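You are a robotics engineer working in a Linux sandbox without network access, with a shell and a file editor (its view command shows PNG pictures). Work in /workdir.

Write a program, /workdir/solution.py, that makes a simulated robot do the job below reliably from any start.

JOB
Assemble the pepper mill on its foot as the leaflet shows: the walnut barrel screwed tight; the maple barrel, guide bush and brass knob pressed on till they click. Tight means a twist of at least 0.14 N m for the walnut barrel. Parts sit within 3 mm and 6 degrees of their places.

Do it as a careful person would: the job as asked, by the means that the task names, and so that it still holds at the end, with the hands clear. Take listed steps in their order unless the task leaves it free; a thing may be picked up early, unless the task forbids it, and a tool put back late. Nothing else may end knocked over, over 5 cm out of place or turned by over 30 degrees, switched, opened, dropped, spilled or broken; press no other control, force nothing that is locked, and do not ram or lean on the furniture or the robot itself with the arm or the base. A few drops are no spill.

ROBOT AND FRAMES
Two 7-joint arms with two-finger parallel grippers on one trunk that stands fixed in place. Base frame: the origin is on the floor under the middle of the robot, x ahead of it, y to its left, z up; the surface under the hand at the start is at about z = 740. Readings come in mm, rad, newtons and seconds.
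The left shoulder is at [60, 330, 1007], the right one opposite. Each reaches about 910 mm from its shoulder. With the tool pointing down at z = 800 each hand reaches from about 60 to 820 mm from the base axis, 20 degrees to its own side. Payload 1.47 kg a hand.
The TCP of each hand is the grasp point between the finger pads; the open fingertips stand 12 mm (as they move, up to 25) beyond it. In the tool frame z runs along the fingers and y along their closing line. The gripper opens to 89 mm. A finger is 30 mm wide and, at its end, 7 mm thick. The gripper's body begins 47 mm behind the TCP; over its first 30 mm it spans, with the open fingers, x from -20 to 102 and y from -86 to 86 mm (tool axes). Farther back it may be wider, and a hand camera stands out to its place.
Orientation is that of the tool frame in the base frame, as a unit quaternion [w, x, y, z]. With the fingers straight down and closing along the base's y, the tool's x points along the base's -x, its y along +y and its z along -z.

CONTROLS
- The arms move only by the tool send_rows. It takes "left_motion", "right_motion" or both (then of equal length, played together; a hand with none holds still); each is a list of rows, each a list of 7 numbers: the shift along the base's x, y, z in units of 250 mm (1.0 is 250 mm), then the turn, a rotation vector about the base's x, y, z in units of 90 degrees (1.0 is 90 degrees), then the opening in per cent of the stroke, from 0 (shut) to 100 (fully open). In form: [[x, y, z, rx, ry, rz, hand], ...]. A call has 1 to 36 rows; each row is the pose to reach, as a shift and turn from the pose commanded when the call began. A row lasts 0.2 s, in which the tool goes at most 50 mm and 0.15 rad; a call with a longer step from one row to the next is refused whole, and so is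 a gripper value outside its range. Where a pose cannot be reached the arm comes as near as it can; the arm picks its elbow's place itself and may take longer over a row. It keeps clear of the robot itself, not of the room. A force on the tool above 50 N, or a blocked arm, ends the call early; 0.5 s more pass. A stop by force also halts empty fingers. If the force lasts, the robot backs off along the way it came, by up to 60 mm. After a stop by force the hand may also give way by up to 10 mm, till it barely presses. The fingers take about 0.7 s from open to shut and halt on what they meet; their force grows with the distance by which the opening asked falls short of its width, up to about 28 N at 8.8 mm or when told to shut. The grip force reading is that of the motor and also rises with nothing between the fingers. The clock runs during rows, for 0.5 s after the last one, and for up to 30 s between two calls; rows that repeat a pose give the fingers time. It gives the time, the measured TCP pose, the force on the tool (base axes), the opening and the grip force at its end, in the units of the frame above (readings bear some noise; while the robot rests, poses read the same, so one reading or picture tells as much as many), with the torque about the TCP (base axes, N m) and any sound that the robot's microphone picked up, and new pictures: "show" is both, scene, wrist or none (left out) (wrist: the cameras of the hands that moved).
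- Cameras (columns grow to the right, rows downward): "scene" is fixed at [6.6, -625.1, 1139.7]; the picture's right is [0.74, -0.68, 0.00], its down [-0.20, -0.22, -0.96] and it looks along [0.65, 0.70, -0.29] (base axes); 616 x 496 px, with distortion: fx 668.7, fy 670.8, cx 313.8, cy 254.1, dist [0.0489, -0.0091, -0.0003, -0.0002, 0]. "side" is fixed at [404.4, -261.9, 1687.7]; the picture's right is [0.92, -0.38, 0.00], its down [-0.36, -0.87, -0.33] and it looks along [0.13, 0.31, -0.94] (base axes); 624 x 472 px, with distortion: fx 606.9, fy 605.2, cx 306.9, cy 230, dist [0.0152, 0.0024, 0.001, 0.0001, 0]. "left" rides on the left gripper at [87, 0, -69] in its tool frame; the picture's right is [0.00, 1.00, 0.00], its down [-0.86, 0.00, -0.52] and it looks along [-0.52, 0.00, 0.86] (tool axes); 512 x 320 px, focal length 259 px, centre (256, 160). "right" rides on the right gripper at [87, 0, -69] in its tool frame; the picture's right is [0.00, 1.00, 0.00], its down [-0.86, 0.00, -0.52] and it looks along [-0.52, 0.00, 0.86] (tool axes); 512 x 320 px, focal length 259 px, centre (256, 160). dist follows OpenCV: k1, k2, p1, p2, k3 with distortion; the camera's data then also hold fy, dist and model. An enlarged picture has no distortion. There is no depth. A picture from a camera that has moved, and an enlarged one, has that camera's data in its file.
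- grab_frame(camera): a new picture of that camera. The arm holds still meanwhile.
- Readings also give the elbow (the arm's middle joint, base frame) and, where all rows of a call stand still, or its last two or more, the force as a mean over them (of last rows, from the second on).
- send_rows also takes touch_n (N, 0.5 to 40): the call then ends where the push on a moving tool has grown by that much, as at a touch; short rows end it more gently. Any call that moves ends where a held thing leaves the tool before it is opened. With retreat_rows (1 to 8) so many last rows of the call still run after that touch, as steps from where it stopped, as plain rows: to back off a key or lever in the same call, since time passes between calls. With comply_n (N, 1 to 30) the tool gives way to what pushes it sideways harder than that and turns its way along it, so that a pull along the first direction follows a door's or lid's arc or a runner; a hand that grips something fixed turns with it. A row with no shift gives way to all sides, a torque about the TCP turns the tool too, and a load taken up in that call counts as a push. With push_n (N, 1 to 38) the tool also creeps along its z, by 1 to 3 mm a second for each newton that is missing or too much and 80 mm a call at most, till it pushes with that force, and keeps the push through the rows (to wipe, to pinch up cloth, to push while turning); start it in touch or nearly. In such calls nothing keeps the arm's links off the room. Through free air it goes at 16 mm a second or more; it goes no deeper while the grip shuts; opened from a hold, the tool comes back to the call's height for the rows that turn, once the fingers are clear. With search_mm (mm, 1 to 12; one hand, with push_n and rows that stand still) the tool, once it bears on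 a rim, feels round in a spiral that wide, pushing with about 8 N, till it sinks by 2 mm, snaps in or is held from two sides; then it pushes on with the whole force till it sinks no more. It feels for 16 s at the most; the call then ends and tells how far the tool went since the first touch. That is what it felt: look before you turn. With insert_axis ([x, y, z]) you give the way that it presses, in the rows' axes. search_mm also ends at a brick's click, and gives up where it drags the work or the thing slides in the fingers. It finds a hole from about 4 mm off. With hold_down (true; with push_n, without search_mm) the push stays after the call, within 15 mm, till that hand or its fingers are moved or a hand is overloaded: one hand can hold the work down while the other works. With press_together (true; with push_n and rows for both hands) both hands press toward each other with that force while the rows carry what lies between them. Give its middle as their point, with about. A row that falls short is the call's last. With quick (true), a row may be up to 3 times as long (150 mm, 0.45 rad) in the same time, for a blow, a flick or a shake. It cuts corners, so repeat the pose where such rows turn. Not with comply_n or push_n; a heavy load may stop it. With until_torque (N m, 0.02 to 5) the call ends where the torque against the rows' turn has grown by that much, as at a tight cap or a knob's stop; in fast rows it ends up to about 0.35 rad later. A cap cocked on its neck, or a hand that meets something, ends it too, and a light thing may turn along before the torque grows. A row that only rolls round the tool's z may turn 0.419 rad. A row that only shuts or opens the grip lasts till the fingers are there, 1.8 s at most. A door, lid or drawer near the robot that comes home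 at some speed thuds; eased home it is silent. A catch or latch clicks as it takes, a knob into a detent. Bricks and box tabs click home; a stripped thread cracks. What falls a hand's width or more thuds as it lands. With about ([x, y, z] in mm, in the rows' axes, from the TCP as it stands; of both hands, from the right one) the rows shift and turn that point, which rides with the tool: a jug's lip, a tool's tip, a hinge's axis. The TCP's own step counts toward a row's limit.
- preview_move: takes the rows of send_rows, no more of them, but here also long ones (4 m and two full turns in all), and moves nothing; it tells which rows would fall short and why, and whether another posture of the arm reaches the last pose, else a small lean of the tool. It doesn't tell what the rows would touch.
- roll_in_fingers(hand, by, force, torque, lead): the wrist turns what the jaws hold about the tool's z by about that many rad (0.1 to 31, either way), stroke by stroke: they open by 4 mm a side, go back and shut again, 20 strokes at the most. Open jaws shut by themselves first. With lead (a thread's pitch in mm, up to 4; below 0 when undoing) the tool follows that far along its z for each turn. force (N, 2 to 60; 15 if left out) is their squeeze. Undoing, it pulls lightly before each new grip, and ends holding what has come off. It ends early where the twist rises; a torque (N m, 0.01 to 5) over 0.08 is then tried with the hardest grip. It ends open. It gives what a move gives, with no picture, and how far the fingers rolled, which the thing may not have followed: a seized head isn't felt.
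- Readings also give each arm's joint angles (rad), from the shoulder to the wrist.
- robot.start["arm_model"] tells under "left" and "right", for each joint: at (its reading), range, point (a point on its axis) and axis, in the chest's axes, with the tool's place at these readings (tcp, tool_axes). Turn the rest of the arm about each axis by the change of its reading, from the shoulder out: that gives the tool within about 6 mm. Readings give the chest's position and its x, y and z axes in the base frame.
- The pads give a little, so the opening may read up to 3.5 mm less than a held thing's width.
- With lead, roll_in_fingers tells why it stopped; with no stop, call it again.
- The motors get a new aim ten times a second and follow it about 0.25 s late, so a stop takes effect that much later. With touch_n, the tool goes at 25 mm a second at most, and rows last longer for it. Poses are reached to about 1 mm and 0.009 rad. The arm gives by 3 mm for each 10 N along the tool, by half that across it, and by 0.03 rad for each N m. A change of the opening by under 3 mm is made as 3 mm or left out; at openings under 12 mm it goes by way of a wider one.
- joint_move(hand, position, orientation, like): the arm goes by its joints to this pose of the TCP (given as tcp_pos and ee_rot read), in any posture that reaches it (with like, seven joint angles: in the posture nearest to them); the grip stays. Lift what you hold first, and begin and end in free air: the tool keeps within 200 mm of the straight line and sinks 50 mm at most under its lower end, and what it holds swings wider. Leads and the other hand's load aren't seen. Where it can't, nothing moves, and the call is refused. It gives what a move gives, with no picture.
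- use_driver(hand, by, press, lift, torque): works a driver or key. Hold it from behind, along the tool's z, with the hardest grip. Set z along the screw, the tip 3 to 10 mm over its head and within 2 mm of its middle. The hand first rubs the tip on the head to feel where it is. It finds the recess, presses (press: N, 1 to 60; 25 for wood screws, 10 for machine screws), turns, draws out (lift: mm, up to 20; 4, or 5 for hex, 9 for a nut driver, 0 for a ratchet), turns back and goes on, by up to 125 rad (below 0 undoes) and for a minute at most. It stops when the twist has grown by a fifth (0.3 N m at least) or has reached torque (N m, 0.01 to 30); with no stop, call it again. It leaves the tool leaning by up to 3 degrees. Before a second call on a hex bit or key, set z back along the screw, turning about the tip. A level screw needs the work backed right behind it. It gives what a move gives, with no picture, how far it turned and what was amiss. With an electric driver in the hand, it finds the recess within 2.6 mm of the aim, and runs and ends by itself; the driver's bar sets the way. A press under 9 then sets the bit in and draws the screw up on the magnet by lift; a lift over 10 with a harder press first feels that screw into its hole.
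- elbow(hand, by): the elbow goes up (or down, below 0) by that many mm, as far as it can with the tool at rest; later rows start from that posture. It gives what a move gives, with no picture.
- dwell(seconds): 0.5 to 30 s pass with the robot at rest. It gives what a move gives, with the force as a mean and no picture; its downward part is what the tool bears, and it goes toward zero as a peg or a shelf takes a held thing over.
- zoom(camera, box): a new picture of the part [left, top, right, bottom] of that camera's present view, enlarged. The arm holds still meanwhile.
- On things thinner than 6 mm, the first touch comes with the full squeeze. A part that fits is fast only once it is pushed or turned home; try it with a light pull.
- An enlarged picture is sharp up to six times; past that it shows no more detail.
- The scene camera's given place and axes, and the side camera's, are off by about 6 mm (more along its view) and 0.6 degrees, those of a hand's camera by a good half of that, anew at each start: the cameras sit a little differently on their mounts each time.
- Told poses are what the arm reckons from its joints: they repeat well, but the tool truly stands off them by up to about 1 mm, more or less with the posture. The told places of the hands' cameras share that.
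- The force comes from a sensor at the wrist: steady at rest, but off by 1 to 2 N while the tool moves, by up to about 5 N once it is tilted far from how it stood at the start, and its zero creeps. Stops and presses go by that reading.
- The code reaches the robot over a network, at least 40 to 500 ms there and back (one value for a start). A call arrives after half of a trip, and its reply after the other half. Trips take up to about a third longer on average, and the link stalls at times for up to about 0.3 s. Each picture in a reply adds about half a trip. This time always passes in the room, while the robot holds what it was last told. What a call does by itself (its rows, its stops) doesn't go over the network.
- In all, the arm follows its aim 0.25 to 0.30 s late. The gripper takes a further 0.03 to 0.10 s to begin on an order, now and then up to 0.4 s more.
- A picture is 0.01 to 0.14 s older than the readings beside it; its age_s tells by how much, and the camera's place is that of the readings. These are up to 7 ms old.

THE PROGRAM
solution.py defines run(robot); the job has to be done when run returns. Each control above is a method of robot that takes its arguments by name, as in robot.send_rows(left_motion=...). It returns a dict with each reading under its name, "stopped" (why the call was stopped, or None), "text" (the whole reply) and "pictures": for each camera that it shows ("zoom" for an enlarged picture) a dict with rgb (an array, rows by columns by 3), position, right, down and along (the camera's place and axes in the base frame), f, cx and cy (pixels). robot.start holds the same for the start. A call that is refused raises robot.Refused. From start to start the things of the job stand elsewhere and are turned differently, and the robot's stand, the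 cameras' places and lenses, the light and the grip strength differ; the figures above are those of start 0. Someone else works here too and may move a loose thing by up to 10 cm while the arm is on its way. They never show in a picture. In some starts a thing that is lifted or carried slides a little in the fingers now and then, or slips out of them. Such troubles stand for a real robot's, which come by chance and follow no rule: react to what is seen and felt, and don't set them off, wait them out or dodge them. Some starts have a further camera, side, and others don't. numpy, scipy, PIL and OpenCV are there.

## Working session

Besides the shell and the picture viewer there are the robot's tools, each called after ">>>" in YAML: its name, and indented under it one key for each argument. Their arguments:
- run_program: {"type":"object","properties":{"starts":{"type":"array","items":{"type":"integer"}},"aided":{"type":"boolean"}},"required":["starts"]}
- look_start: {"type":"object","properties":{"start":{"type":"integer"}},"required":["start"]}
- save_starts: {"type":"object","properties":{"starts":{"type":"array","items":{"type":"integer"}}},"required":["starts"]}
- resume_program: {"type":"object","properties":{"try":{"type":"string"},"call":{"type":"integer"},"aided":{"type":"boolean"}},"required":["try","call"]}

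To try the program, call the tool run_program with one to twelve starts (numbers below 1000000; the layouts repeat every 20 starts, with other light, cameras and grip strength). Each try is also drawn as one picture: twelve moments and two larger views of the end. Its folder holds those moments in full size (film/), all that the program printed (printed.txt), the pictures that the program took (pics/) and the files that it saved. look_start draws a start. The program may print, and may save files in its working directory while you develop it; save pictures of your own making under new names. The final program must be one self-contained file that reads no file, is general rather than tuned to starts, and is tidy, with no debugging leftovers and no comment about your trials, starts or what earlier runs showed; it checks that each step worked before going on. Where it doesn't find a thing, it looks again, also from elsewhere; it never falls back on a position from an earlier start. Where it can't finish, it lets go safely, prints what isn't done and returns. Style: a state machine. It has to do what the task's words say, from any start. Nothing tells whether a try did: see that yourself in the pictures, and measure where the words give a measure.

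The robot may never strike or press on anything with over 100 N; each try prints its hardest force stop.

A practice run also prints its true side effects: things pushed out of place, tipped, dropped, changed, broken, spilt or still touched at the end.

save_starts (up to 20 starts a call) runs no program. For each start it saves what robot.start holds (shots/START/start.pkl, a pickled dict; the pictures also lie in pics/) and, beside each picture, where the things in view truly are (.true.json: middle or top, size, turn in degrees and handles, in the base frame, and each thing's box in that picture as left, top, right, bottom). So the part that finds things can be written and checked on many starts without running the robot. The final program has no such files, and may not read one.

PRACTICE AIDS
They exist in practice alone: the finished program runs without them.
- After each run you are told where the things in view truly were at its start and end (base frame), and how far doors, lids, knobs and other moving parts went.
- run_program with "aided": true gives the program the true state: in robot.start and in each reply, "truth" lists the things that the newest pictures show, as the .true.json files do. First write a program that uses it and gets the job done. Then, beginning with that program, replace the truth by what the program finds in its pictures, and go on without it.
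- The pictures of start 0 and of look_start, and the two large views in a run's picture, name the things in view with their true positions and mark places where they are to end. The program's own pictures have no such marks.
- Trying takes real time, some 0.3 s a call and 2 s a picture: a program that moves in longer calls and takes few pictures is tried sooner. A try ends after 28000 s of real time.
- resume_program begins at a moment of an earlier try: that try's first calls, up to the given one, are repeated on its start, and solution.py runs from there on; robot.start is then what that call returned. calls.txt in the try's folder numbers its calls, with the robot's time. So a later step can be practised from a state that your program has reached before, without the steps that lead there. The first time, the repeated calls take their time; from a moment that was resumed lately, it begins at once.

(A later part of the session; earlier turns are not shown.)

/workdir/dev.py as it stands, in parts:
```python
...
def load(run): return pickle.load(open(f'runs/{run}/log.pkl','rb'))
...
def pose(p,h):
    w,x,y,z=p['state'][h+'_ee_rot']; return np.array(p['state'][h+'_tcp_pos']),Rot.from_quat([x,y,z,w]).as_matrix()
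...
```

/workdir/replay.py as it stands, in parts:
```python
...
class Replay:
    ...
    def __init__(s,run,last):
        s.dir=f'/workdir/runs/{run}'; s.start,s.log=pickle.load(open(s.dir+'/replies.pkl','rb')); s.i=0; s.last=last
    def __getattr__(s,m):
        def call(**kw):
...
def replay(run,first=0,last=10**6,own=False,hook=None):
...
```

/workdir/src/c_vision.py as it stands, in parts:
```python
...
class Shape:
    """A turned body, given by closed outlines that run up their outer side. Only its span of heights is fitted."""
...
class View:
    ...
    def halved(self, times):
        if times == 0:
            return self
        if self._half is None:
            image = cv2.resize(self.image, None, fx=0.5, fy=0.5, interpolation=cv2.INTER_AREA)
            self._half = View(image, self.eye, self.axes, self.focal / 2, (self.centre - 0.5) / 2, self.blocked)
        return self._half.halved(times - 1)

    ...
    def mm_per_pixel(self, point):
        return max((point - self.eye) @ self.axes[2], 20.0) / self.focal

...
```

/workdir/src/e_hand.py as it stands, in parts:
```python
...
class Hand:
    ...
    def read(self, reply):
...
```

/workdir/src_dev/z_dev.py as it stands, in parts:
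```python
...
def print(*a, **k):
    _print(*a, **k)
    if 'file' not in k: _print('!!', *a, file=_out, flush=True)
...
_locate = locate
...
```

```bash
cd /workdir; ls runs/016_start1; grep "see coil" runs/016_start1/trace.txt | cut -c1-150 | head -12; sed -n '/== screw/,$p' runs/016_start2/trace.txt | cut -c1-220 | head -40; python3 - <<'E'
import pickle
s,L=pickle.load(open('runs/016_start2/replies.pkl','rb'))
for i,(m,k,r) in enumerate(L):
    if 195<i<222 and m!='zoom':
        h='left' if 'left_motion' in k or k.get('hand')=='left' else 'right'
        print(i+1,m,h,r[h+'_tcp_pos'],r[h+'_joint angles'],[l[:200] for l in r['text'].split('\n') if not l.startswith(('left_','right_','time','chest')) and 'joints allow' not in l])
E
```

```text
calls.txt
film
film.png
pics
printed.txt
replies.pkl
solution.py
trace.txt
  #67 see coil   [435.55  96.88 753.67] lean [-0.   0.4] d [ 3.17  0.41 -0.33] share 0.69 TRUE [435.0, 95.0] z[754.0, 768.0] t0
  #69 see coil   [438.45  97.33 752.38] lean [-0.2  0.3] d [ 3.22  0.52 -1.6 ] share 0.45 TRUE [435.0, 95.0] z[754.0, 768.0] t0
  #80 see coil   [435.31  96.59 753.95] lean [0.1 0.4] d [ 1.44  0.59 -0.05] share 0.67 TRUE [435.0, 95.0] z[754.0, 768.0] t0
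  #82 see coil   [438.59  97.78 752.29] lean [-0.2  0.3] d [ 3.32  1.2  -1.71] share 0.45 TRUE [435.0, 95.0] z[754.0, 768.0] t0
  #93 see coil   [435.37  96.67 753.85] lean [-0.1  0.3] d [ 1.52  0.26 -0.15] share 0.69 TRUE [435.0, 95.0] z[754.0, 768.0] t0
  #95 see coil   [438.67  97.63 752.37] lean [-0.2  0.4] d [ 3.45  1.   -1.62] share 0.47 TRUE [435.0, 95.0] z[754.0, 768.0] t0
  #106 see coil   [435.56  97.   753.69] lean [-0.1  0.4] d [ 2.37  1.31 -0.31] share 0.68 TRUE [435.0, 95.0] z[754.0, 768.0] t0
  #108 see coil   [435.91  96.71 752.95] lean [0.1 0. ] d [ 0.66 -0.22 -1.03] share 0.44 TRUE [435.0, 95.0] z[754.0, 768.0] t0
  #119 see coil   [435.13  96.77 753.99] lean [-0.1  0.4] d [ 1.23  0.81 -0.01] share 0.67 TRUE [435.0, 95.0] z[754.0, 768.0] t0
  #121 see coil   [433.65  96.25 752.21] lean [-0.4  0.2] d [-1.46 -0.51 -1.79] share 0.46 TRUE [435.0, 95.0] z[754.0, 768.0] t0
  #132 see coil   [435.46  96.63 753.79] lean [0.  0.4] d [ 0.87  0.63 -0.21] share 0.66 TRUE [435.0, 95.0] z[754.0, 768.0] t0
  #134 see coil   [438.44  97.53 752.42] lean [-0.2  0.4] d [ 3.19  0.95 -1.57] share 0.47 TRUE [435.0, 95.0] z[754.0, 768.0] t0
== screw walnut  #173 t=339
  #179 see foot   [608.28 101.48 754.52] lean [-0.1  0.2] d [-0.71 -1.14  0.52] share 0.73 TRUE [609.0, 103.0] z[754.0, 778.0] t0
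        -> [608.34 101.16 754.24]
  #181 see foot   [608.44 102.6  755.42] lean [-0.1  0.2] d [0.1  1.44 1.18] share 0.60 TRUE [609.0, 103.0] z[754.0, 778.0] t0
        -> [608.39 102.28 755.22]
  #183 see foot   [608.48 102.29 755.47] lean [-0.2  0. ] d [0.09 0.01 0.25] share 0.58 TRUE [609.0, 103.0] z[754.0, 778.0] t0
        -> [608.4  102.48 755.39]
  #184 sink left touched False pos [605.73 117.4  783.17] load  F [0.1 0.  0.1] op 75.2
  #185 grip left asked 0 opening 56.0 pos [605.43 117.4  783.07]
    #186 send_rows ['right hand out of reach, approached as far as the arm can: row 11 (row 11: the arm is stretched; short by 6.0 mm and 0.017 rad)']
    #187 send_rows ['right hand out of reach, approached as far as the arm can: row 1 (row 1: the arm is stretched; short by 12.0 mm and 0.017 rad)']
    #188 send_rows ['right hand out of reach, approached as far as the arm can: row 1 (row 1: the arm is stretched; short by 10.0 mm and 0.017 rad)']
    #189 send_rows ['right hand out of reach, approached as far as the arm can: row 1 (row 1: the arm is stretched; short by 11.0 mm and 0.035 rad)']
!! Setback: the right hand cannot reach its place
== recover walnut  #189 t=378
  #190 grip left asked 69 opening 69.2 pos [605.43 117.5  782.97]
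== calibrate walnut  #191 t=381
== return_to_mill walnut  #191 t=381
== check walnut  #198 t=406
  #199 see foot   [608.12 103.11 754.84] lean [ 0.1 -0.3] d [-0.28  0.63 -0.55] share 0.77 TRUE [609.0, 103.0] z[754.0, 778.0] t0
  #199 see walnut [607.66 102.96 774.59] lean [-0.1  0.3] d [-0.46 -0.15  4.75] share 0.88 TRUE [609.0, 103.0] z[774.0, 843.0] t0
  #199 check 
== screw walnut  #199 t=406
  #205 see foot   [607.8  101.05 754.94] lean [-0.4  0.1] d [-0.32 -2.06  0.94] share 0.81 TRUE [609.0, 103.0] z[754.0, 778.0] t0
        -> [607.91 100.47 754.43]
  #207 see foot   [607.86 102.67 755.6 ] lean [0.1 0.2] d [-0.05  2.2   1.17] share 0.58 TRUE [609.0, 103.0] z[754.0, 778.0] t0
        -> [607.92 101.8  755.34]
  #209 see foot   [607.99 102.51 755.74] lean [-0.2 -0.2] d [0.07 0.7  0.39] share 0.54 TRUE [609.0, 103.0] z[754.0, 778.0] t0
        -> [607.93 102.36 755.64]
  #210 sink left touched False pos [604.9  117.07 783.33] load  F [-0.2 -0.1  0. ] op 75.2
  #211 grip left asked 0 opening 56.0 pos [604.7  117.17 783.13]
    #212 send_rows ['right hand out of reach, approached as far as the arm can: row 11 (row 11: the arm is stretched; short by 6.0 mm and 0.017 rad)']
    #213 send_rows ['right hand out of reach, approached as far as the arm can: row 1 (row 1: the arm is stretched; short by 12.0 mm and 0.035 rad)']
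    #214 send_rows ['right hand out of reach, approached as far as the arm can: row 1 (row 1: the arm is stretched; short by 11.0 mm and 0.035 rad)']
    #215 send_rows ['right hand out of reach, approached as far as the arm can: row 1 (row 1: the arm is stretched; short by 12.0 mm and 0.035 rad)']
!! Setback: the right hand cannot reach its place
== recover walnut  #215 t=445
  #216 grip left asked 69 opening 69.2 pos [605.   117.17 783.13]
== calibrate walnut  #217 t=448
== return_to_mill walnut  #217 t=448
197 send_rows left [566.1, 84.8, 963.1] [1.723, 0.272, -1.196, 2.096, -0.48, 0.621, -1.81] []
198 send_rows left [566.5, 85.3, 902.9] [1.614, 0.414, -1.101, 2.162, -0.396, 0.452, -1.801] []
200 send_rows left [566.2, 84.3, 967.6] [1.724, 0.258, -1.194, 2.091, -0.492, 0.634, -1.808] []
201 send_rows left [419.6, 409.0, 1028.6] [1.14, -0.96, -0.712, 2.524, -1.201, 1.588, -1.356] []
202 joint_move left [419.9, 409.9, 1030.0] [-0.611, -0.562, 0.047, 2.51, 0.73, 1.126, 1.527] []
203 joint_move right [419.8, -189.6, 1029.8] [0.007, -0.501, 0.045, 2.466, 0.731, 1.091, 1.536] []
204 send_rows left [585.0, 225.2, 966.7] [-0.311, 0.166, 0.267, 1.988, 0.808, 1.049, 1.269] []
206 send_rows left [595.4, 160.6, 833.0] [-0.197, 0.438, 0.339, 2.032, 0.953, 0.707, 1.096] []
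208 send_rows left [604.0, 118.6, 784.2] [-0.15, 0.6, 0.398, 1.967, 0.984, 0.565, 1.07] []
210 send_rows left [604.3, 116.4, 782.1] [-0.145, 0.607, 0.4, 1.962, 0.986, 0.559, 1.068] []
211 send_rows left [604.1, 116.5, 781.9] [-0.147, 0.607, 0.4, 1.963, 0.988, 0.559, 1.068] []
212 send_rows right [654.7, -8.2, 972.3] [0.232, 1.112, 0.178, 0.435, 0.475, 1.744, 1.396] ['right hand out of reach, approached as far as the arm can: row 11 (row 11: the arm is stretched; short by 6.0 mm and 0.017 rad)']
213 send_rows right [654.8, -7.7, 971.5] [0.23, 1.112, 0.187, 0.438, 0.469, 1.74, 1.396] ['right hand out of reach, approached as far as the arm can: row 1 (row 1: the arm is stretched; short by 12.0 mm and 0.035 rad)']
214 send_rows right [655.3, -7.2, 970.9] [0.213, 1.122, 0.272, 0.429, 0.394, 1.733, 1.414] ['right hand out of reach, approached as far as the arm can: row 1 (row 1: the arm is stretched; short by 11.0 mm and 0.035 rad)']
215 send_rows right [654.6, -6.4, 971.5] [0.218, 1.14, 0.274, 0.394, 0.391, 1.749, 1.414] ['right hand out of reach, approached as far as the arm can: row 1 (row 1: the arm is stretched; short by 12.0 mm and 0.035 rad)']
216 send_rows left [604.4, 116.5, 781.9] [-0.145, 0.607, 0.4, 1.962, 0.986, 0.559, 1.068] []
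217 send_rows left [596.4, 159.7, 830.4] [-0.216, 0.45, 0.363, 2.03, 0.942, 0.691, 1.101] []
218 send_rows left [597.0, 160.1, 963.3] [-0.22, 0.208, 0.326, 1.965, 0.824, 0.932, 1.354] []
219 send_rows left [419.4, 409.4, 1028.8] [-0.581, -0.562, 0.024, 2.515, 0.721, 1.115, 1.539] []
220 joint_move left [419.7, 410.1, 1030.2] [1.077, -0.916, -0.684, 2.525, -1.173, 1.538, -1.382] []
221 send_rows right [419.9, -191.4, 1029.6] [-0.072, -0.504, 0.106, 2.464, 0.757, 1.114, 1.518] []
222 joint_move right [420.0, -190.2, 1030.4] [0.346, -0.607, 0.237, 2.569, -0.529, 0.853, -1.871] []
```

```bash
cd /workdir && grep "see coil" runs/016_start2/trace.txt | cut -c1-150; python3 replay.py 016_start1 67 69 >/dev/null; cp tmp/s.png tmp/s1.png; python3 replay.py 016_start2 67 69 71 77 79 82 > /dev/null; python3 -c "
import cv2,numpy as np
cv2.imwrite('tmp/s.png',np.vstack([cv2.imread('tmp/s1.png'),cv2.imread('tmp/s.png')]))"
```

```text
  #59 see coil   [485.64 196.19 753.65] lean [0.  0.5] d [ 0.72  2.3  -0.35] share 0.73 TRUE [485.0, 195.0] z[754.0, 768.0] t0
  #61 see coil   [485.51 195.79 753.56] lean [-0.2  0.2] d [ 0.18 -0.24 -0.41] share 0.53 TRUE [485.0, 195.0] z[754.0, 768.0] t0
  #63 see coil   [486.07 195.9  754.5 ] lean [ 0.3 -0.5] d [ 0.42 -0.06  0.95] share 0.52 TRUE [485.0, 195.0] z[754.0, 768.0] t0
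  #74 see coil   [611.05 105.01 934.83] lean [ 0.9 -0.8] d [ 2.22  0.77 -0.28] share 0.64 TRUE [610.0, 104.0] z[935.0, 949.0] t0
  #76 see coil   [610.8  105.   929.15] lean [-2.7 -1.1] d [ 1.82  1.   -0.42] share 0.65 TRUE [610.0, 104.0] z[929.0, 943.0] t1
  #78 see coil   [609.29 103.61 928.98] lean [-0.9  0.1] d [ 0.56  0.11 -0.16] share 0.65 TRUE [608.0, 102.0] z[929.0, 943.0] t2
  #85 see coil   [608.38 104.15 776.08] lean [-0.8  0.1] d [ 0.45 -0.76  0.08] share 0.68 TRUE [609.0, 103.0] z[776.0, 790.0] t0Traceback (most recent call last):
  File "/workdir/replay.py", line 42, in <module>
    sheet([cv2.imread(f'/workdir/tmp/fit/{run}_{i}.png')[...,::-1] for i in want if os.path.exists(f'/workdir/tmp/fit/{run}_{i}.png')],'/workdir/tmp/s.png',2 if len(want)<7 else 3)
    ~~~~~^^^^^^^^^^^^^^^^^^^^^^^^^^^^^^^^^^^^^^^^^^^^^^^^^^^^^^^^^^^^^^^^^^^^^^^^^^^^^^^^^^^^^^^^^^^^^^^^^^^^^^^^^^^^^^^^^^^^^^^^^^^^^^^^^^^^^^^^^^^^^^^^^^^^^^^^^^^^^^^^^^^^^^^^^^^
  File "/workdir/dev.py", line 23, in sheet
    w=max(i.shape[1] for i in ims); h=max(i.shape[0] for i in ims); rows=-(-len(ims)//cols)
ValueError: max() iterable argument is empty
cp: cannot stat 'tmp/s.png': No such file or directory
Traceback (most recent call last):
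  File "/workdir/replay.py", line 42, in <module>
    sheet([cv2.imread(f'/workdir/tmp/fit/{run}_{i}.png')[...,::-1] for i in want if os.path.exists(f'/workdir/tmp/fit/{run}_{i}.png')],'/workdir/tmp/s.png',2 if len(want)<7 else 3)
    ~~~~~^^^^^^^^^^^^^^^^^^^^^^^^^^^^^^^^^^^^^^^^^^^^^^^^^^^^^^^^^^^^^^^^^^^^^^^^^^^^^^^^^^^^^^^^^^^^^^^^^^^^^^^^^^^^^^^^^^^^^^^^^^^^^^^^^^^^^^^^^^^^^^^^^^^^^^^^^^^^^^^^^^^^^^^^^^^
  File "/workdir/dev.py", line 23, in sheet
    w=max(i.shape[1] for i in ims); h=max(i.shape[0] for i in ims); rows=-(-len(ims)//cols)
ValueError: max() iterable argument is empty
[ WARN:0@0.009] global loadsave.cpp:275 findDecoder imread_('tmp/s1.png'): can't open/read file: check file path/integrity
[ WARN:0@0.009] global loadsave.cpp:275 findDecoder imread_('tmp/s.png'): can't open/read file: check file path/integrity
Traceback (most recent call last):
  File "<string>", line 3, in <module>
    cv2.imwrite('tmp/s.png',np.vstack([cv2.imread('tmp/s1.png'),cv2.imread('tmp/s.png')]))
    ~~~~~~~~~~~^^^^^^^^^^^^^^^^^^^^^^^^^^^^^^^^^^^^^^^^^^^^^^^^^^^^^^^^^^^^^^^^^^^^^^^^^^^
cv2.error: OpenCV(4.12.0) :-1: error: (-5:Bad argument) in function 'imwrite'
> Overload resolution failed:
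>  - img data type = object is not supported
>  - Expected Ptr<cv::UMat> for argument 'img'
```

View /workdir/tmp/s.png

```text
The path /workdir/tmp/s.png does not exist. Please provide a valid path.
```

```bash
cd /workdir && python3 replay.py 016_start1 67 69 2>&1 | head -20; ls runs/016_start1/pics | head -8
```

```text
Traceback (most recent call last):
  File "sol", line 1194, in run
  File "sol", line 711, in run
  File "sol", line 1175, in g
  File "sol", line 847, in find_fingers
  File "sol", line 625, in calibrate_place
  File "sol", line 594, in picture
  File "sol", line 1141, in call
  File "/workdir/replay.py", line 16, in call
    rep=dict(rep); rep['pictures']={c:dict(p,rgb=np.array(Image.open(f'{s.dir}/pics/{s.i:03d}_{c}.png').convert('RGB'))) for c,p in rep['pictures'].items()}
                                                          ~~~~~~~~~~^^^^^^^^^^^^^^^^^^^^^^^^^^^^^^^^^^^
FileNotFoundError: [Errno 2] No such file or directory: '/workdir/runs/016_start1/pics/005_zoom.png'

calls 4 robot time 6.4
Traceback (most recent call last):
  File "/workdir/replay.py", line 42, in <module>
    sheet([cv2.imread(f'/workdir/tmp/fit/{run}_{i}.png')[...,::-1] for i in want if os.path.exists(f'/workdir/tmp/fit/{run}_{i}.png')],'/workdir/tmp/s.png',2 if len(want)<7 else 3)
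    ~~~~~^^^^^^^^^^^^^^^^^^^^^^^^^^^^^^^^^^^^^^^^^^^^^^^^^^^^^^^^^^^^^^^^^^^^^^^^^^^^^^^^^^^^^^^^^^^^^^^^^^^^^^^^^^^^^^^^^^^^^^^^^^^^^^^^^^^^^^^^^^^^^^^^^^^^^^^^^^^^^^^^^^^^^^^^^^^
000_left.json
000_left.png
000_right.json
000_right.png
000_scene.json
000_scene.png
000_side.json
000_side.png
```

```bash
cd /workdir && ls runs/016_start1/pics | grep png | tr '\n' ' '; grep zoom runs/016_start1/calls.txt | cut -d' ' -f1 | tr '\n' ' '; du -sh runs/016_start1/*
```

```text
000_left.png 000_right.png 000_scene.png 000_side.png 001_zoom.png 002_zoom.png 006_zoom.png 010_zoom.png 012_zoom.png 016_zoom.png 020_zoom.png 023_zoom.png 025_zoom.png 027_zoom.png 031_zoom.png 034_zoom.png 036_zoom.png 038_zoom.png 041_zoom.png 044_zoom.png 046_zoom.png 054_zoom.png 057_zoom.png 061_zoom.png 063_zoom.png 065_zoom.png 080_zoom.png 084_zoom.png 087_zoom.png 093_zoom.png 097_zoom.png 101_zoom.png 103_zoom.png 109_zoom.png 113_zoom.png 117_zoom.png 120_zoom.png 125_zoom.png 129_zoom.png 133_zoom.png 135_zoom.png 141_zoom.png 145_zoom.png 148_zoom.png 151_zoom.png 156_zoom.png 160_zoom.png 163_zoom.png 166_zoom.png 171_zoom.png 175_zoom.png 178_zoom.png 181_zoom.png 1 2 5 8 10 13 16 18 20 22 25 27 29 31 33 35 37 43 45 48 50 52 64 67 69 74 77 80 82 87 90 93 95 100 103 106 108 113 116 119 121 126 129 132 134 139 142 145 147 4.0K	runs/016_start1/calls.txt
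2.5M	runs/016_start1/film
1.3M	runs/016_start1/film.png
13M	runs/016_start1/pics
4.0K	runs/016_start1/printed.txt
3.3M	runs/016_start1/replies.pkl
64K	runs/016_start1/solution.py
12K	runs/016_start1/trace.txt
```

```bash
cd /workdir && python3 - <<'E'
s=open('replay.py').read()
s=s.replace("s.i=0; s.last=last","s.i=0; s.last=last\n        s.files=iter(sorted(glob.glob(s.dir+'/pics/*_zoom.png'),key=lambda f:int(os.path.basename(f).split('_')[0])))")
s=s.replace("Image.open(f'{s.dir}/pics/{s.i:03d}_{c}.png')","Image.open(next(s.files))")
open('replay.py','w').write(s)
E
python3 replay.py 016_start1 67 69 >/dev/null; cp tmp/s.png tmp/s1.png; python3 replay.py 016_start2 59 61 63 71 74 76 > /dev/null; python3 -c "
import cv2,numpy as np
cv2.imwrite('tmp/s.png',np.vstack([cv2.imread('tmp/s1.png'),cv2.imread('tmp/s.png')]))"
```

```text
(no output)
```

View /workdir/tmp/s.png

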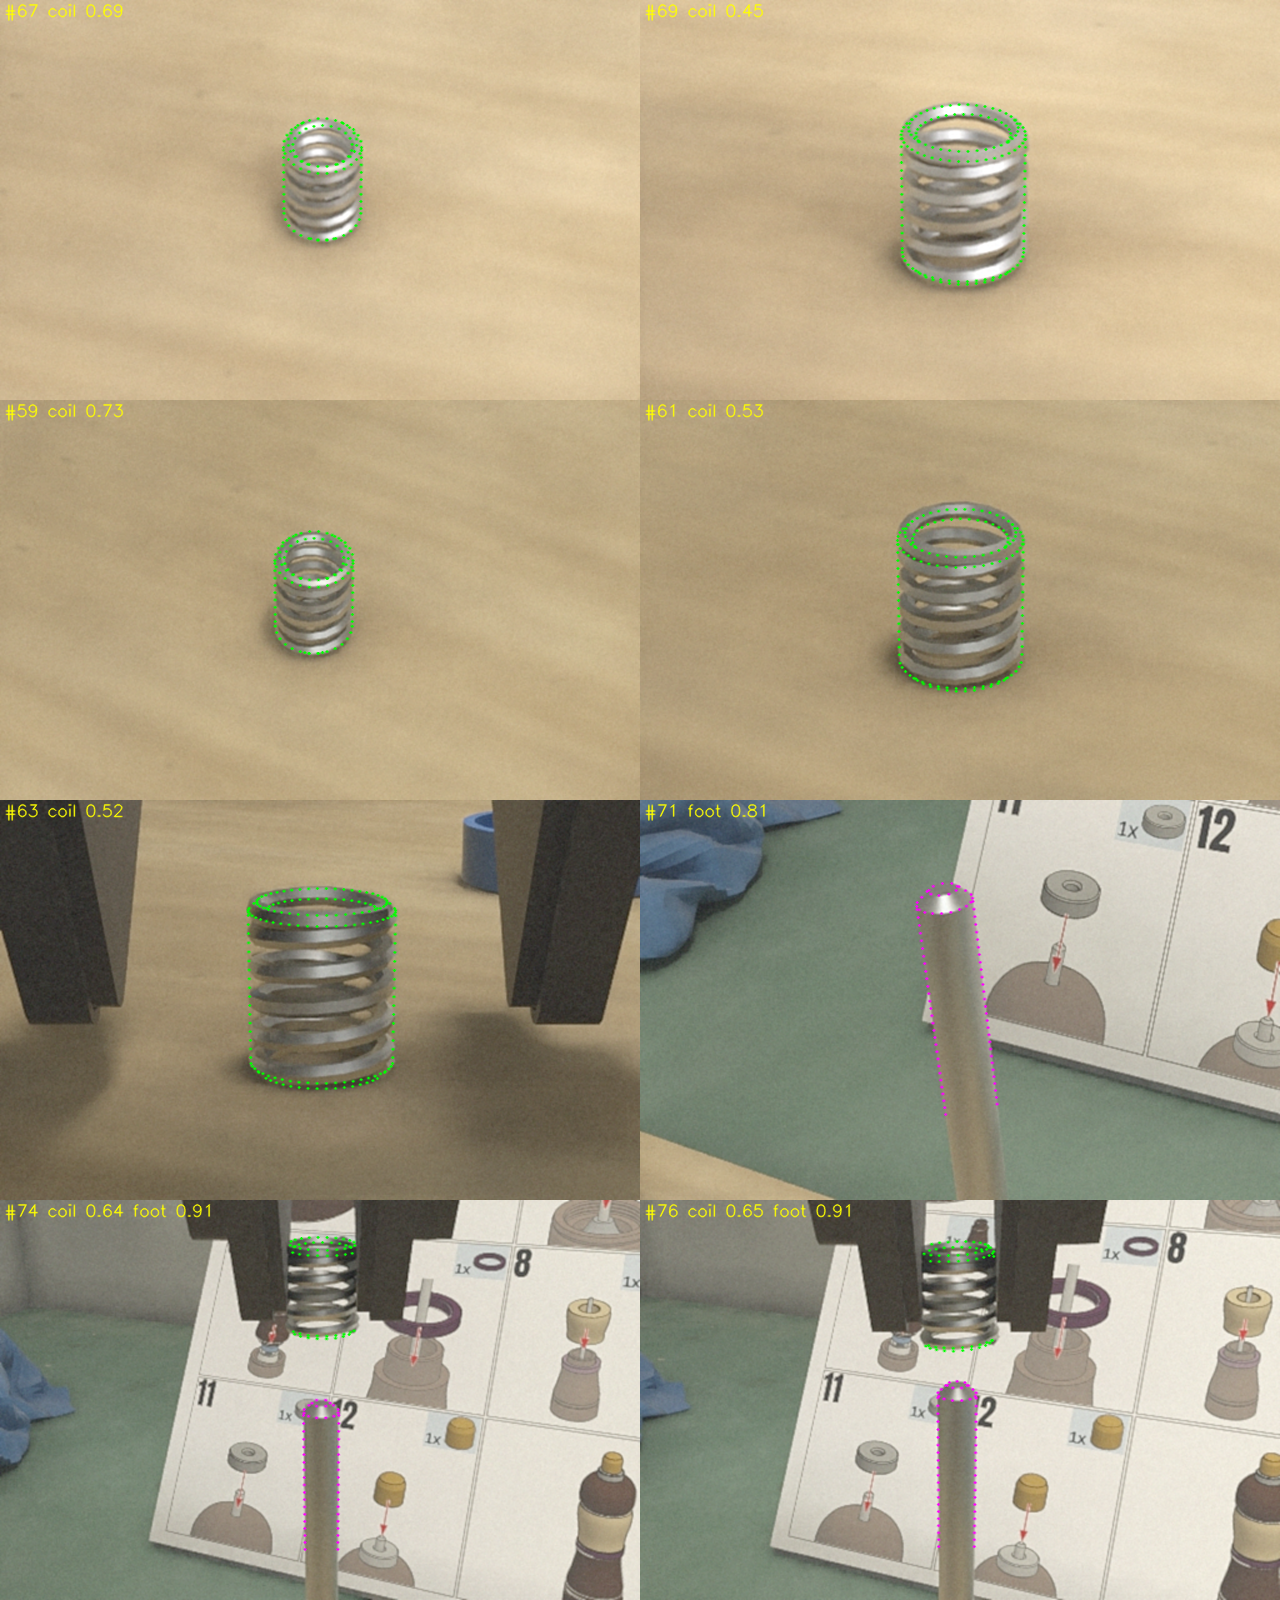

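```bash
cd /workdir && cat > t4.py <<'E'
import sys,io,contextlib,time,numpy as np
from replay import replay
cases=[]
def hook(i,name,shape,view,mean,pose,share,G):
    if name=='coil': cases.append((i,view,mean.copy(),pose.copy(),share))
with contextlib.redirect_stdout(io.StringIO()):
    G=replay('016_start1',10**6,96,hook=hook); G=replay('016_start2',10**6,86,hook=hook)
globals().update({k:G[k] for k in('Shape','_locate','visible_edges')})
def rings(R,w,n=12,z0=None,z1=None):
    a=np.arange(n)*2*np.pi/n-np.pi/2+np.pi/n*0
    z0=w if z0 is None else z0; z1=14-w if z1 is None else z1
    return Shape([np.c_[R+w*np.cos(a),z+w*np.sin(a)] for z in np.linspace(z0,z1,6)])
for R,w in((5.2,.7),(5.25,.75),(5.2,.8),(5.15,.75),(5.3,.7),(5.2,.62)):
    S=rings(R,w); out=[]; t=time.time()
    for i,v,m,p,sh in cases:
        q,s=_locate(S,v,m,[3,3,.8,.005,.005]); out.append('%.2f(%.1f %.1f %.1f)'%(s,*(q[:3]%100)))
    print(R,w,round(time.time()-t,1),' '.join(out))
print(' '.join('%.2f(%.1f %.1f %.1f)'%(sh,*(p[:3]%100)) for i,v,m,p,sh in cases))
E
python3 t4.py
```

```text
5.2 0.7 1.9 0.62(35.1 96.7 53.9) 0.42(33.6 96.3 54.5) 0.54(34.2 96.4 54.3) 0.42(33.6 96.7 54.4) 0.62(35.8 96.7 53.4) 0.44(34.3 96.6 54.2) 0.56(84.4 95.6 54.5) 0.45(83.3 94.5 53.6) 0.43(89.1 97.9 54.1) 0.56(10.5 4.0 35.4) 0.54(10.1 3.7 29.8) 0.57(7.7 3.5 29.9) 0.54(8.1 4.2 76.8)
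5.25 0.75 2.1 0.61(35.6 96.7 53.7) 0.44(34.4 96.6 54.1) 0.62(35.9 96.6 53.4) 0.43(34.3 96.9 54.1) 0.58(34.2 96.2 53.9) 0.43(36.1 96.8 54.0) 0.59(84.5 95.7 54.3) 0.49(88.1 97.3 52.7) 0.43(89.6 98.1 53.9) 0.58(9.6 5.2 36.3) 0.53(7.5 2.6 29.2) 0.54(10.3 3.3 30.1) 0.54(6.9 3.6 75.0)
5.2 0.8 2.1 0.61(35.6 96.8 53.8) 0.41(33.9 96.5 54.4) 0.60(35.5 96.6 53.7) 0.41(33.8 96.8 54.5) 0.58(34.4 96.3 53.8) 0.41(35.0 96.8 54.1) 0.60(84.4 95.7 54.4) 0.47(83.4 95.1 55.2) 0.44(88.9 97.7 54.1) 0.57(8.5 4.6 34.0) 0.53(6.6 3.8 29.0) 0.57(10.0 4.8 28.9) 0.53(8.3 5.1 75.6)
5.15 0.75 2.1 0.59(35.3 96.7 53.9) 0.44(33.7 96.4 54.5) 0.61(35.2 96.5 53.9) 0.44(32.2 96.1 53.5) 0.60(35.4 96.6 53.8) 0.44(34.1 96.5 54.4) 0.59(84.2 95.5 54.7) 0.46(83.6 95.0 55.1) 0.44(89.0 97.8 54.0) 0.56(6.0 3.7 35.6) 0.51(9.1 4.9 30.6) 0.55(7.6 3.5 29.8) 0.54(7.8 4.0 76.9)
5.3 0.7 1.9 0.59(33.8 96.4 54.2) 0.41(33.8 96.4 54.3) 0.60(34.0 96.1 54.1) 0.43(36.7 97.0 53.6) 0.59(33.8 96.2 54.2) 0.42(34.8 96.8 54.0) 0.59(84.6 95.8 54.2) 0.44(84.0 94.8 53.3) 0.41(89.9 98.3 53.8) 0.56(10.1 3.9 35.5) 0.55(9.3 5.0 30.5) 0.55(7.9 3.6 29.8) 0.55(8.3 4.3 76.7)
5.2 0.62 1.8 0.58(35.5 96.8 53.5) 0.45(33.0 96.3 54.7) 0.59(35.9 96.7 53.3) 0.46(33.2 96.6 54.5) 0.58(33.7 96.4 54.4) 0.45(33.4 96.4 54.6) 0.61(85.8 96.2 53.3) 0.46(83.9 95.3 54.6) 0.42(89.6 98.3 53.9) 0.61(4.4 3.1 34.7) 0.55(10.8 4.1 29.5) 0.54(11.6 3.6 29.7) 0.60(6.1 4.2 76.3)
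0.69(35.6 96.9 53.7) 0.45(38.4 97.3 52.4) 0.67(35.3 96.6 54.0) 0.45(38.6 97.8 52.3) 0.69(35.4 96.7 53.8) 0.47(38.7 97.6 52.4) 0.73(85.6 96.2 53.6) 0.53(85.5 95.8 53.6) 0.52(86.1 95.9 54.5) 0.64(11.0 5.0 34.8) 0.65(10.8 5.0 29.1) 0.65(9.3 3.6 29.0) 0.68(8.4 4.2 76.1)
```

```bash
cd /workdir && python3 - <<'E'
import glob,os,cv2,numpy as np,pickle
def pic(run,i):
    L=pickle.load(open(f'runs/{run}/replies.pkl','rb'))[1]; k=sum(m=='zoom' for m,_,_ in L[:i])-1
    return cv2.imread(sorted(glob.glob(f'runs/{run}/pics/*_zoom.png'),key=lambda f:int(os.path.basename(f).split('_')[0]))[k])[::-1,::-1]
ims=[cv2.resize(pic(*a)[50:270,160:350],None,fx=3,fy=3,interpolation=cv2.INTER_CUBIC) for a in(('016_start2',63),('016_start2',61),('016_start1',69))]
cv2.imwrite('tmp/s.png',(255*(np.hstack(ims)/255.)**.7).astype(np.uint8))
E
```

```text
(no output)
```

View /workdir/tmp/s.png

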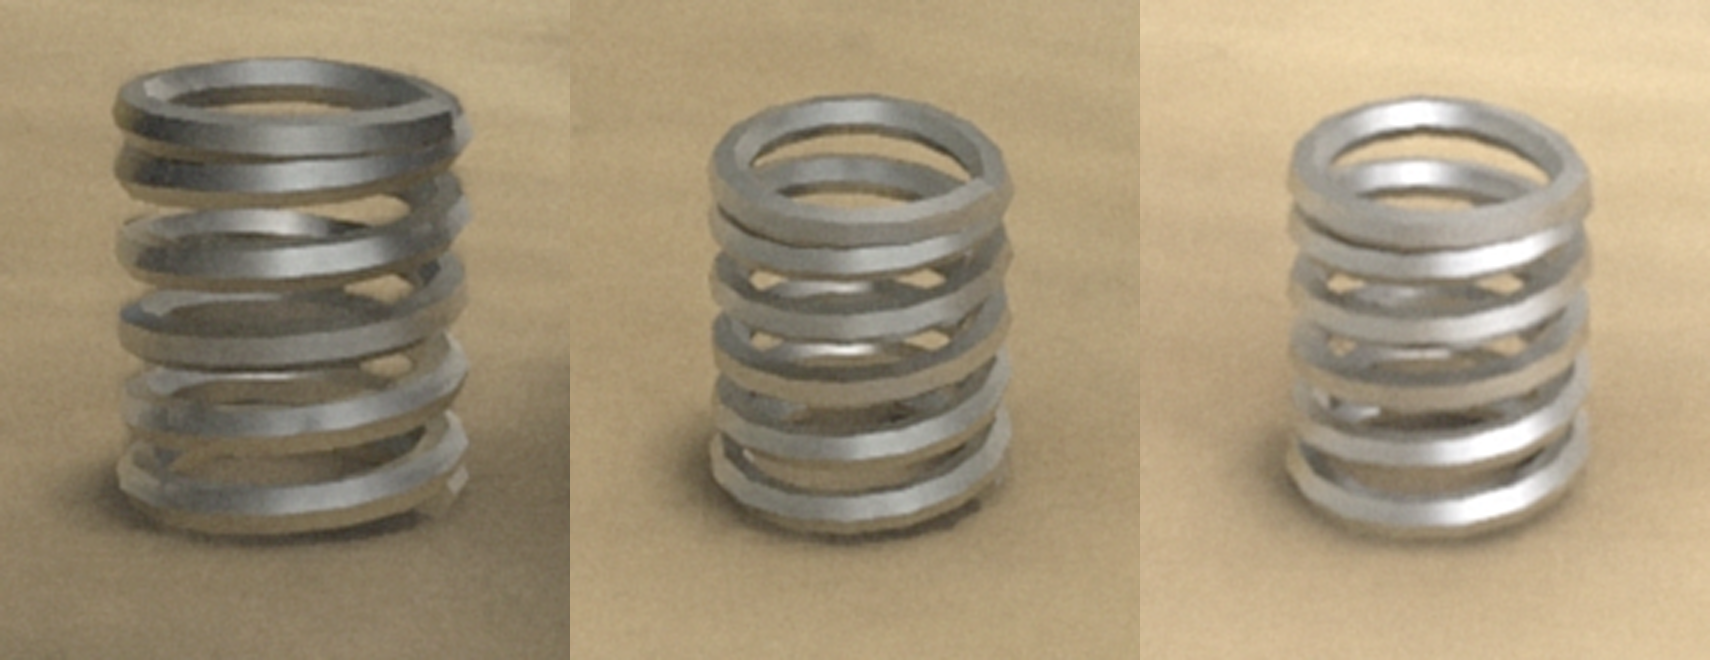

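```bash
cd /workdir && python3 - <<'E'
s=open('t4.py').read()
s=s[:s.index('def rings')]+'''
for o in ([(5.2, 0), (5.9, 0.7), (5.9, 13.3), (5.2, 14), (4.5, 13.3), (4.5, 0.7)],[(5.2, 0), (5.8, 0.6), (5.8, 13.4), (5.2, 14), (4.5, 13.4), (4.5, 0.6)],[(5.5, 0.1), (5.85, 0.7), (5.85, 13.2), (5.7,13.7),(5.2, 14),(4.7,13.7), (4.5, 13.2), (4.5, 0.7)]):
  for grain in(.1,.16,.22,.3):
    S=Shape([o]); out=[]
    for i,v,m,p,sh in cases:
        k=max(int(np.ceil(np.log2(grain/v.mm_per_pixel(m[:3])))),0)
        q,s=_locate(S,v.halved(k),m,[3,3,.8,.005,.005]); out.append('%.2f(%.1f %.1f %.1f)'%(s,*(q[:3]%100)))
    print(grain,' '.join(out))
  print()
print([round(v.mm_per_pixel(m[:3]),2) for i,v,m,p,sh in cases])
'''
open('t4.py','w').write(s)
E
python3 t4.py
```

```text
0.1 0.68(35.4 96.9 53.8) 0.45(38.4 97.3 52.4) 0.67(35.3 96.6 54.0) 0.45(38.6 97.8 52.3) 0.69(35.3 96.7 53.9) 0.47(38.7 97.6 52.4) 0.73(85.6 96.2 53.7) 0.53(85.5 95.8 53.6) 0.47(87.6 96.8 54.2) 0.64(11.1 5.0 34.8) 0.66(11.6 5.7 28.9) 0.66(9.4 3.8 28.9) 0.68(8.7 4.4 76.0)
0.16 0.68(35.4 96.9 53.8) 0.73(38.1 97.2 52.6) 0.67(35.3 96.6 54.0) 0.68(36.1 97.0 52.6) 0.69(35.3 96.7 53.9) 0.68(36.5 97.0 52.5) 0.73(85.6 96.2 53.7) 0.73(87.5 96.9 53.2) 0.61(87.7 96.8 54.2) 0.64(11.1 5.0 34.8) 0.66(11.6 5.7 28.9) 0.66(9.4 3.8 28.9) 0.68(8.7 4.4 76.0)
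0.22 0.71(35.9 96.9 53.3) 0.73(38.1 97.2 52.6) 0.71(35.8 96.7 53.5) 0.68(36.1 97.0 52.6) 0.73(35.9 96.8 53.4) 0.68(36.5 97.0 52.5) 0.77(85.9 96.3 53.4) 0.73(87.5 96.9 53.2) 0.67(89.8 98.0 53.7) 0.66(10.5 4.9 35.0) 0.64(9.2 4.5 29.8) 0.64(9.6 3.2 29.0) 0.82(8.7 4.4 76.0)
0.3 0.71(35.9 96.9 53.3) 0.72(34.1 96.1 53.6) 0.71(35.8 96.7 53.5) 0.74(34.0 96.4 53.6) 0.73(35.9 96.8 53.4) 0.77(34.2 96.3 53.6) 0.77(85.9 96.3 53.4) 0.78(87.6 97.1 53.1) 0.67(89.8 98.0 53.7) 0.66(10.5 4.9 35.0) 0.64(9.2 4.5 29.8) 0.64(9.6 3.2 29.0) 0.82(8.7 4.4 76.0)

0.1 0.70(34.9 96.7 54.3) 0.44(33.3 96.0 52.3) 0.70(34.8 96.5 54.5) 0.43(33.5 96.4 52.1) 0.70(34.9 96.6 54.3) 0.48(36.3 97.0 52.8) 0.75(85.1 95.9 54.2) 0.55(86.1 96.2 54.0) 0.48(88.5 97.4 53.9) 0.62(10.7 6.2 34.8) 0.58(8.0 4.2 30.3) 0.65(9.9 3.9 28.8) 0.72(6.2 3.2 77.2)
0.16 0.70(34.9 96.7 54.3) 0.70(38.3 97.3 52.5) 0.70(34.8 96.5 54.5) 0.68(36.1 97.0 52.6) 0.70(34.9 96.6 54.3) 0.73(36.2 96.9 52.7) 0.75(85.1 95.9 54.2) 0.75(87.4 96.9 53.3) 0.64(88.3 97.3 54.0) 0.62(10.7 6.2 34.8) 0.58(8.0 4.2 30.3) 0.65(9.9 3.9 28.8) 0.72(6.2 3.2 77.2)
0.22 0.72(35.6 96.8 53.6) 0.70(38.3 97.3 52.5) 0.74(35.7 96.6 53.5) 0.68(36.1 97.0 52.6) 0.74(35.7 96.7 53.5) 0.73(36.2 96.9 52.7) 0.77(85.7 96.2 53.6) 0.75(87.4 96.9 53.3) 0.72(89.6 97.8 53.8) 0.70(10.9 5.0 34.9) 0.65(10.3 4.9 29.4) 0.69(10.1 3.5 28.8) 0.79(8.5 4.3 76.1)
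0.3 0.72(35.6 96.8 53.6) 0.73(37.4 97.0 53.1) 0.74(35.7 96.6 53.5) 0.76(37.0 97.3 53.2) 0.74(35.7 96.7 53.5) 0.78(34.1 96.3 53.6) 0.77(85.7 96.2 53.6) 0.79(87.3 96.9 53.4) 0.72(89.6 97.8 53.8) 0.70(10.9 5.0 34.9) 0.65(10.3 4.9 29.4) 0.69(10.1 3.5 28.8) 0.79(8.5 4.3 76.1)

0.1 0.71(35.5 96.9 53.7) 0.51(37.7 97.2 53.0) 0.72(35.5 96.7 53.7) 0.53(38.1 97.7 52.7) 0.73(35.7 96.8 53.6) 0.55(38.0 97.5 52.9) 0.75(85.6 96.2 53.7) 0.66(87.0 96.7 53.5) 0.54(88.4 97.5 54.2) 0.71(11.8 5.8 34.7) 0.63(11.1 5.2 29.2) 0.69(10.6 3.8 28.8) 0.72(7.3 3.7 76.5)
0.16 0.71(35.5 96.9 53.7) 0.67(38.2 97.3 52.7) 0.72(35.5 96.7 53.7) 0.67(38.1 97.6 52.7) 0.73(35.7 96.8 53.6) 0.68(38.2 97.5 52.8) 0.75(85.6 96.2 53.7) 0.76(88.3 97.3 52.8) 0.67(88.7 97.5 54.1) 0.71(11.8 5.8 34.7) 0.63(11.1 5.2 29.2) 0.69(10.6 3.8 28.8) 0.72(7.3 3.7 76.5)
0.22 0.72(35.8 97.0 53.2) 0.67(38.2 97.3 52.7) 0.77(35.8 96.7 53.3) 0.67(38.1 97.6 52.7) 0.77(35.9 96.8 53.2) 0.68(38.2 97.5 52.8) 0.77(85.9 96.4 53.3) 0.76(88.3 97.3 52.8) 0.75(92.0 99.1 53.1) 0.87(14.0 6.6 34.0) 0.63(13.4 6.5 28.5) 0.70(11.0 3.6 28.7) 0.69(7.8 4.0 76.1)
0.3 0.72(35.8 97.0 53.2) 0.73(38.3 97.2 52.7) 0.77(35.8 96.7 53.3) 0.73(37.9 97.6 52.9) 0.77(35.9 96.8 53.2) 0.73(38.0 97.4 53.0) 0.77(85.9 96.4 53.3) 0.72(84.3 95.3 54.4) 0.75(92.0 99.1 53.1) 0.87(14.0 6.6 34.0) 0.63(13.4 6.5 28.5) 0.70(11.0 3.6 28.7) 0.69(7.8 4.0 76.1)

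[np.float64(0.19), np.float64(0.12), np.float64(0.19), np.float64(0.12), np.float64(0.19), np.float64(0.12), np.float64(0.19), np.float64(0.12), np.float64(0.1), np.float64(0.2), np.float64(0.19), np.float64(0.18), np.float64(0.21)]
```

```bash
cd /workdir && python3 - <<'E'
s=open('t4.py').read()
import re
a=s.index('for o in ('); b=s.index('\n',a)
s=s[:a]+"for o in ([(5.2,.25),(5.8,.8),(5.8,13.2),(5.2,13.75),(4.5,13.2),(4.5,.8)],[(5.2,.4),(5.8,.95),(5.8,13.2),(5.2,13.8),(4.5,13.2),(4.5,.95)],[(5.4,.3),(5.8,.8),(5.8,13.2),(5.3,13.8),(4.5,13.2),(4.5,.8)]):"+s[b:].replace("(.1,.16,.22,.3)","(.16,.22)")
open('t4.py','w').write(s)
E
python3 t4.py
```

```text
0.16 0.64(34.8 96.6 54.6) 0.72(35.9 96.7 53.8) 0.65(33.6 96.1 53.8) 0.71(34.0 96.5 53.7) 0.62(33.9 96.3 53.4) 0.72(34.1 96.4 53.8) 0.70(85.3 95.9 54.3) 0.69(85.3 95.8 54.5) 0.62(86.9 96.6 54.5) 0.67(9.3 4.5 35.3) 0.67(9.4 4.8 29.5) 0.64(8.0 3.1 29.4) 0.71(7.0 3.6 77.0)
0.22 0.71(35.4 96.8 53.9) 0.72(35.9 96.7 53.8) 0.73(35.5 96.6 53.8) 0.71(34.0 96.5 53.7) 0.73(35.5 96.7 53.8) 0.72(34.1 96.4 53.8) 0.76(85.7 96.2 53.8) 0.69(85.3 95.8 54.5) 0.68(88.1 97.1 54.2) 0.73(8.5 4.1 35.5) 0.67(8.0 3.8 30.0) 0.68(8.3 3.0 29.3) 0.80(7.2 3.7 76.9)

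0.16 0.65(33.7 96.4 53.7) 0.74(35.2 96.5 54.1) 0.67(33.7 96.1 53.8) 0.71(35.1 97.0 54.1) 0.64(34.0 96.4 53.2) 0.72(33.8 96.3 53.9) 0.70(85.5 96.0 54.0) 0.74(87.1 96.7 52.0) 0.63(87.6 96.9 53.0) 0.70(8.9 4.5 35.3) 0.68(8.9 4.5 29.6) 0.65(7.4 2.9 29.5) 0.70(6.8 3.4 76.3)
0.22 0.71(35.3 96.7 54.0) 0.74(35.2 96.5 54.1) 0.72(35.6 96.6 53.8) 0.71(35.1 97.0 54.1) 0.72(35.5 96.7 53.8) 0.72(33.8 96.3 53.9) 0.76(85.6 96.1 53.8) 0.74(87.1 96.7 52.0) 0.68(87.8 96.9 54.2) 0.71(7.8 3.8 35.6) 0.64(8.4 4.1 29.7) 0.66(7.5 2.7 29.4) 0.81(6.6 3.4 77.1)

0.16 0.63(35.0 96.7 53.9) 0.72(36.3 96.8 53.6) 0.64(34.8 96.4 54.0) 0.71(34.4 96.6 53.5) 0.67(34.0 96.4 55.0) 0.72(34.7 96.5 53.5) 0.72(84.5 95.6 54.8) 0.71(85.8 96.1 54.2) 0.64(87.0 96.6 54.4) 0.68(9.7 4.7 35.1) 0.71(9.6 4.8 29.4) 0.65(8.6 3.3 29.2) 0.71(7.3 3.7 76.1)
0.22 0.70(35.4 96.8 53.9) 0.72(36.3 96.8 53.6) 0.73(35.3 96.5 54.0) 0.71(34.4 96.6 53.5) 0.73(35.3 96.6 53.9) 0.72(34.7 96.5 53.5) 0.75(85.5 96.1 53.9) 0.71(85.8 96.1 54.2) 0.68(88.3 97.2 54.1) 0.72(8.8 4.4 35.4) 0.68(8.1 4.1 30.0) 0.67(8.5 3.2 29.2) 0.81(7.2 3.7 76.9)

[np.float64(0.19), np.float64(0.12), np.float64(0.19), np.float64(0.12), np.float64(0.19), np.float64(0.12), np.float64(0.19), np.float64(0.12), np.float64(0.1), np.float64(0.2), np.float64(0.19), np.float64(0.18), np.float64(0.21)]
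```

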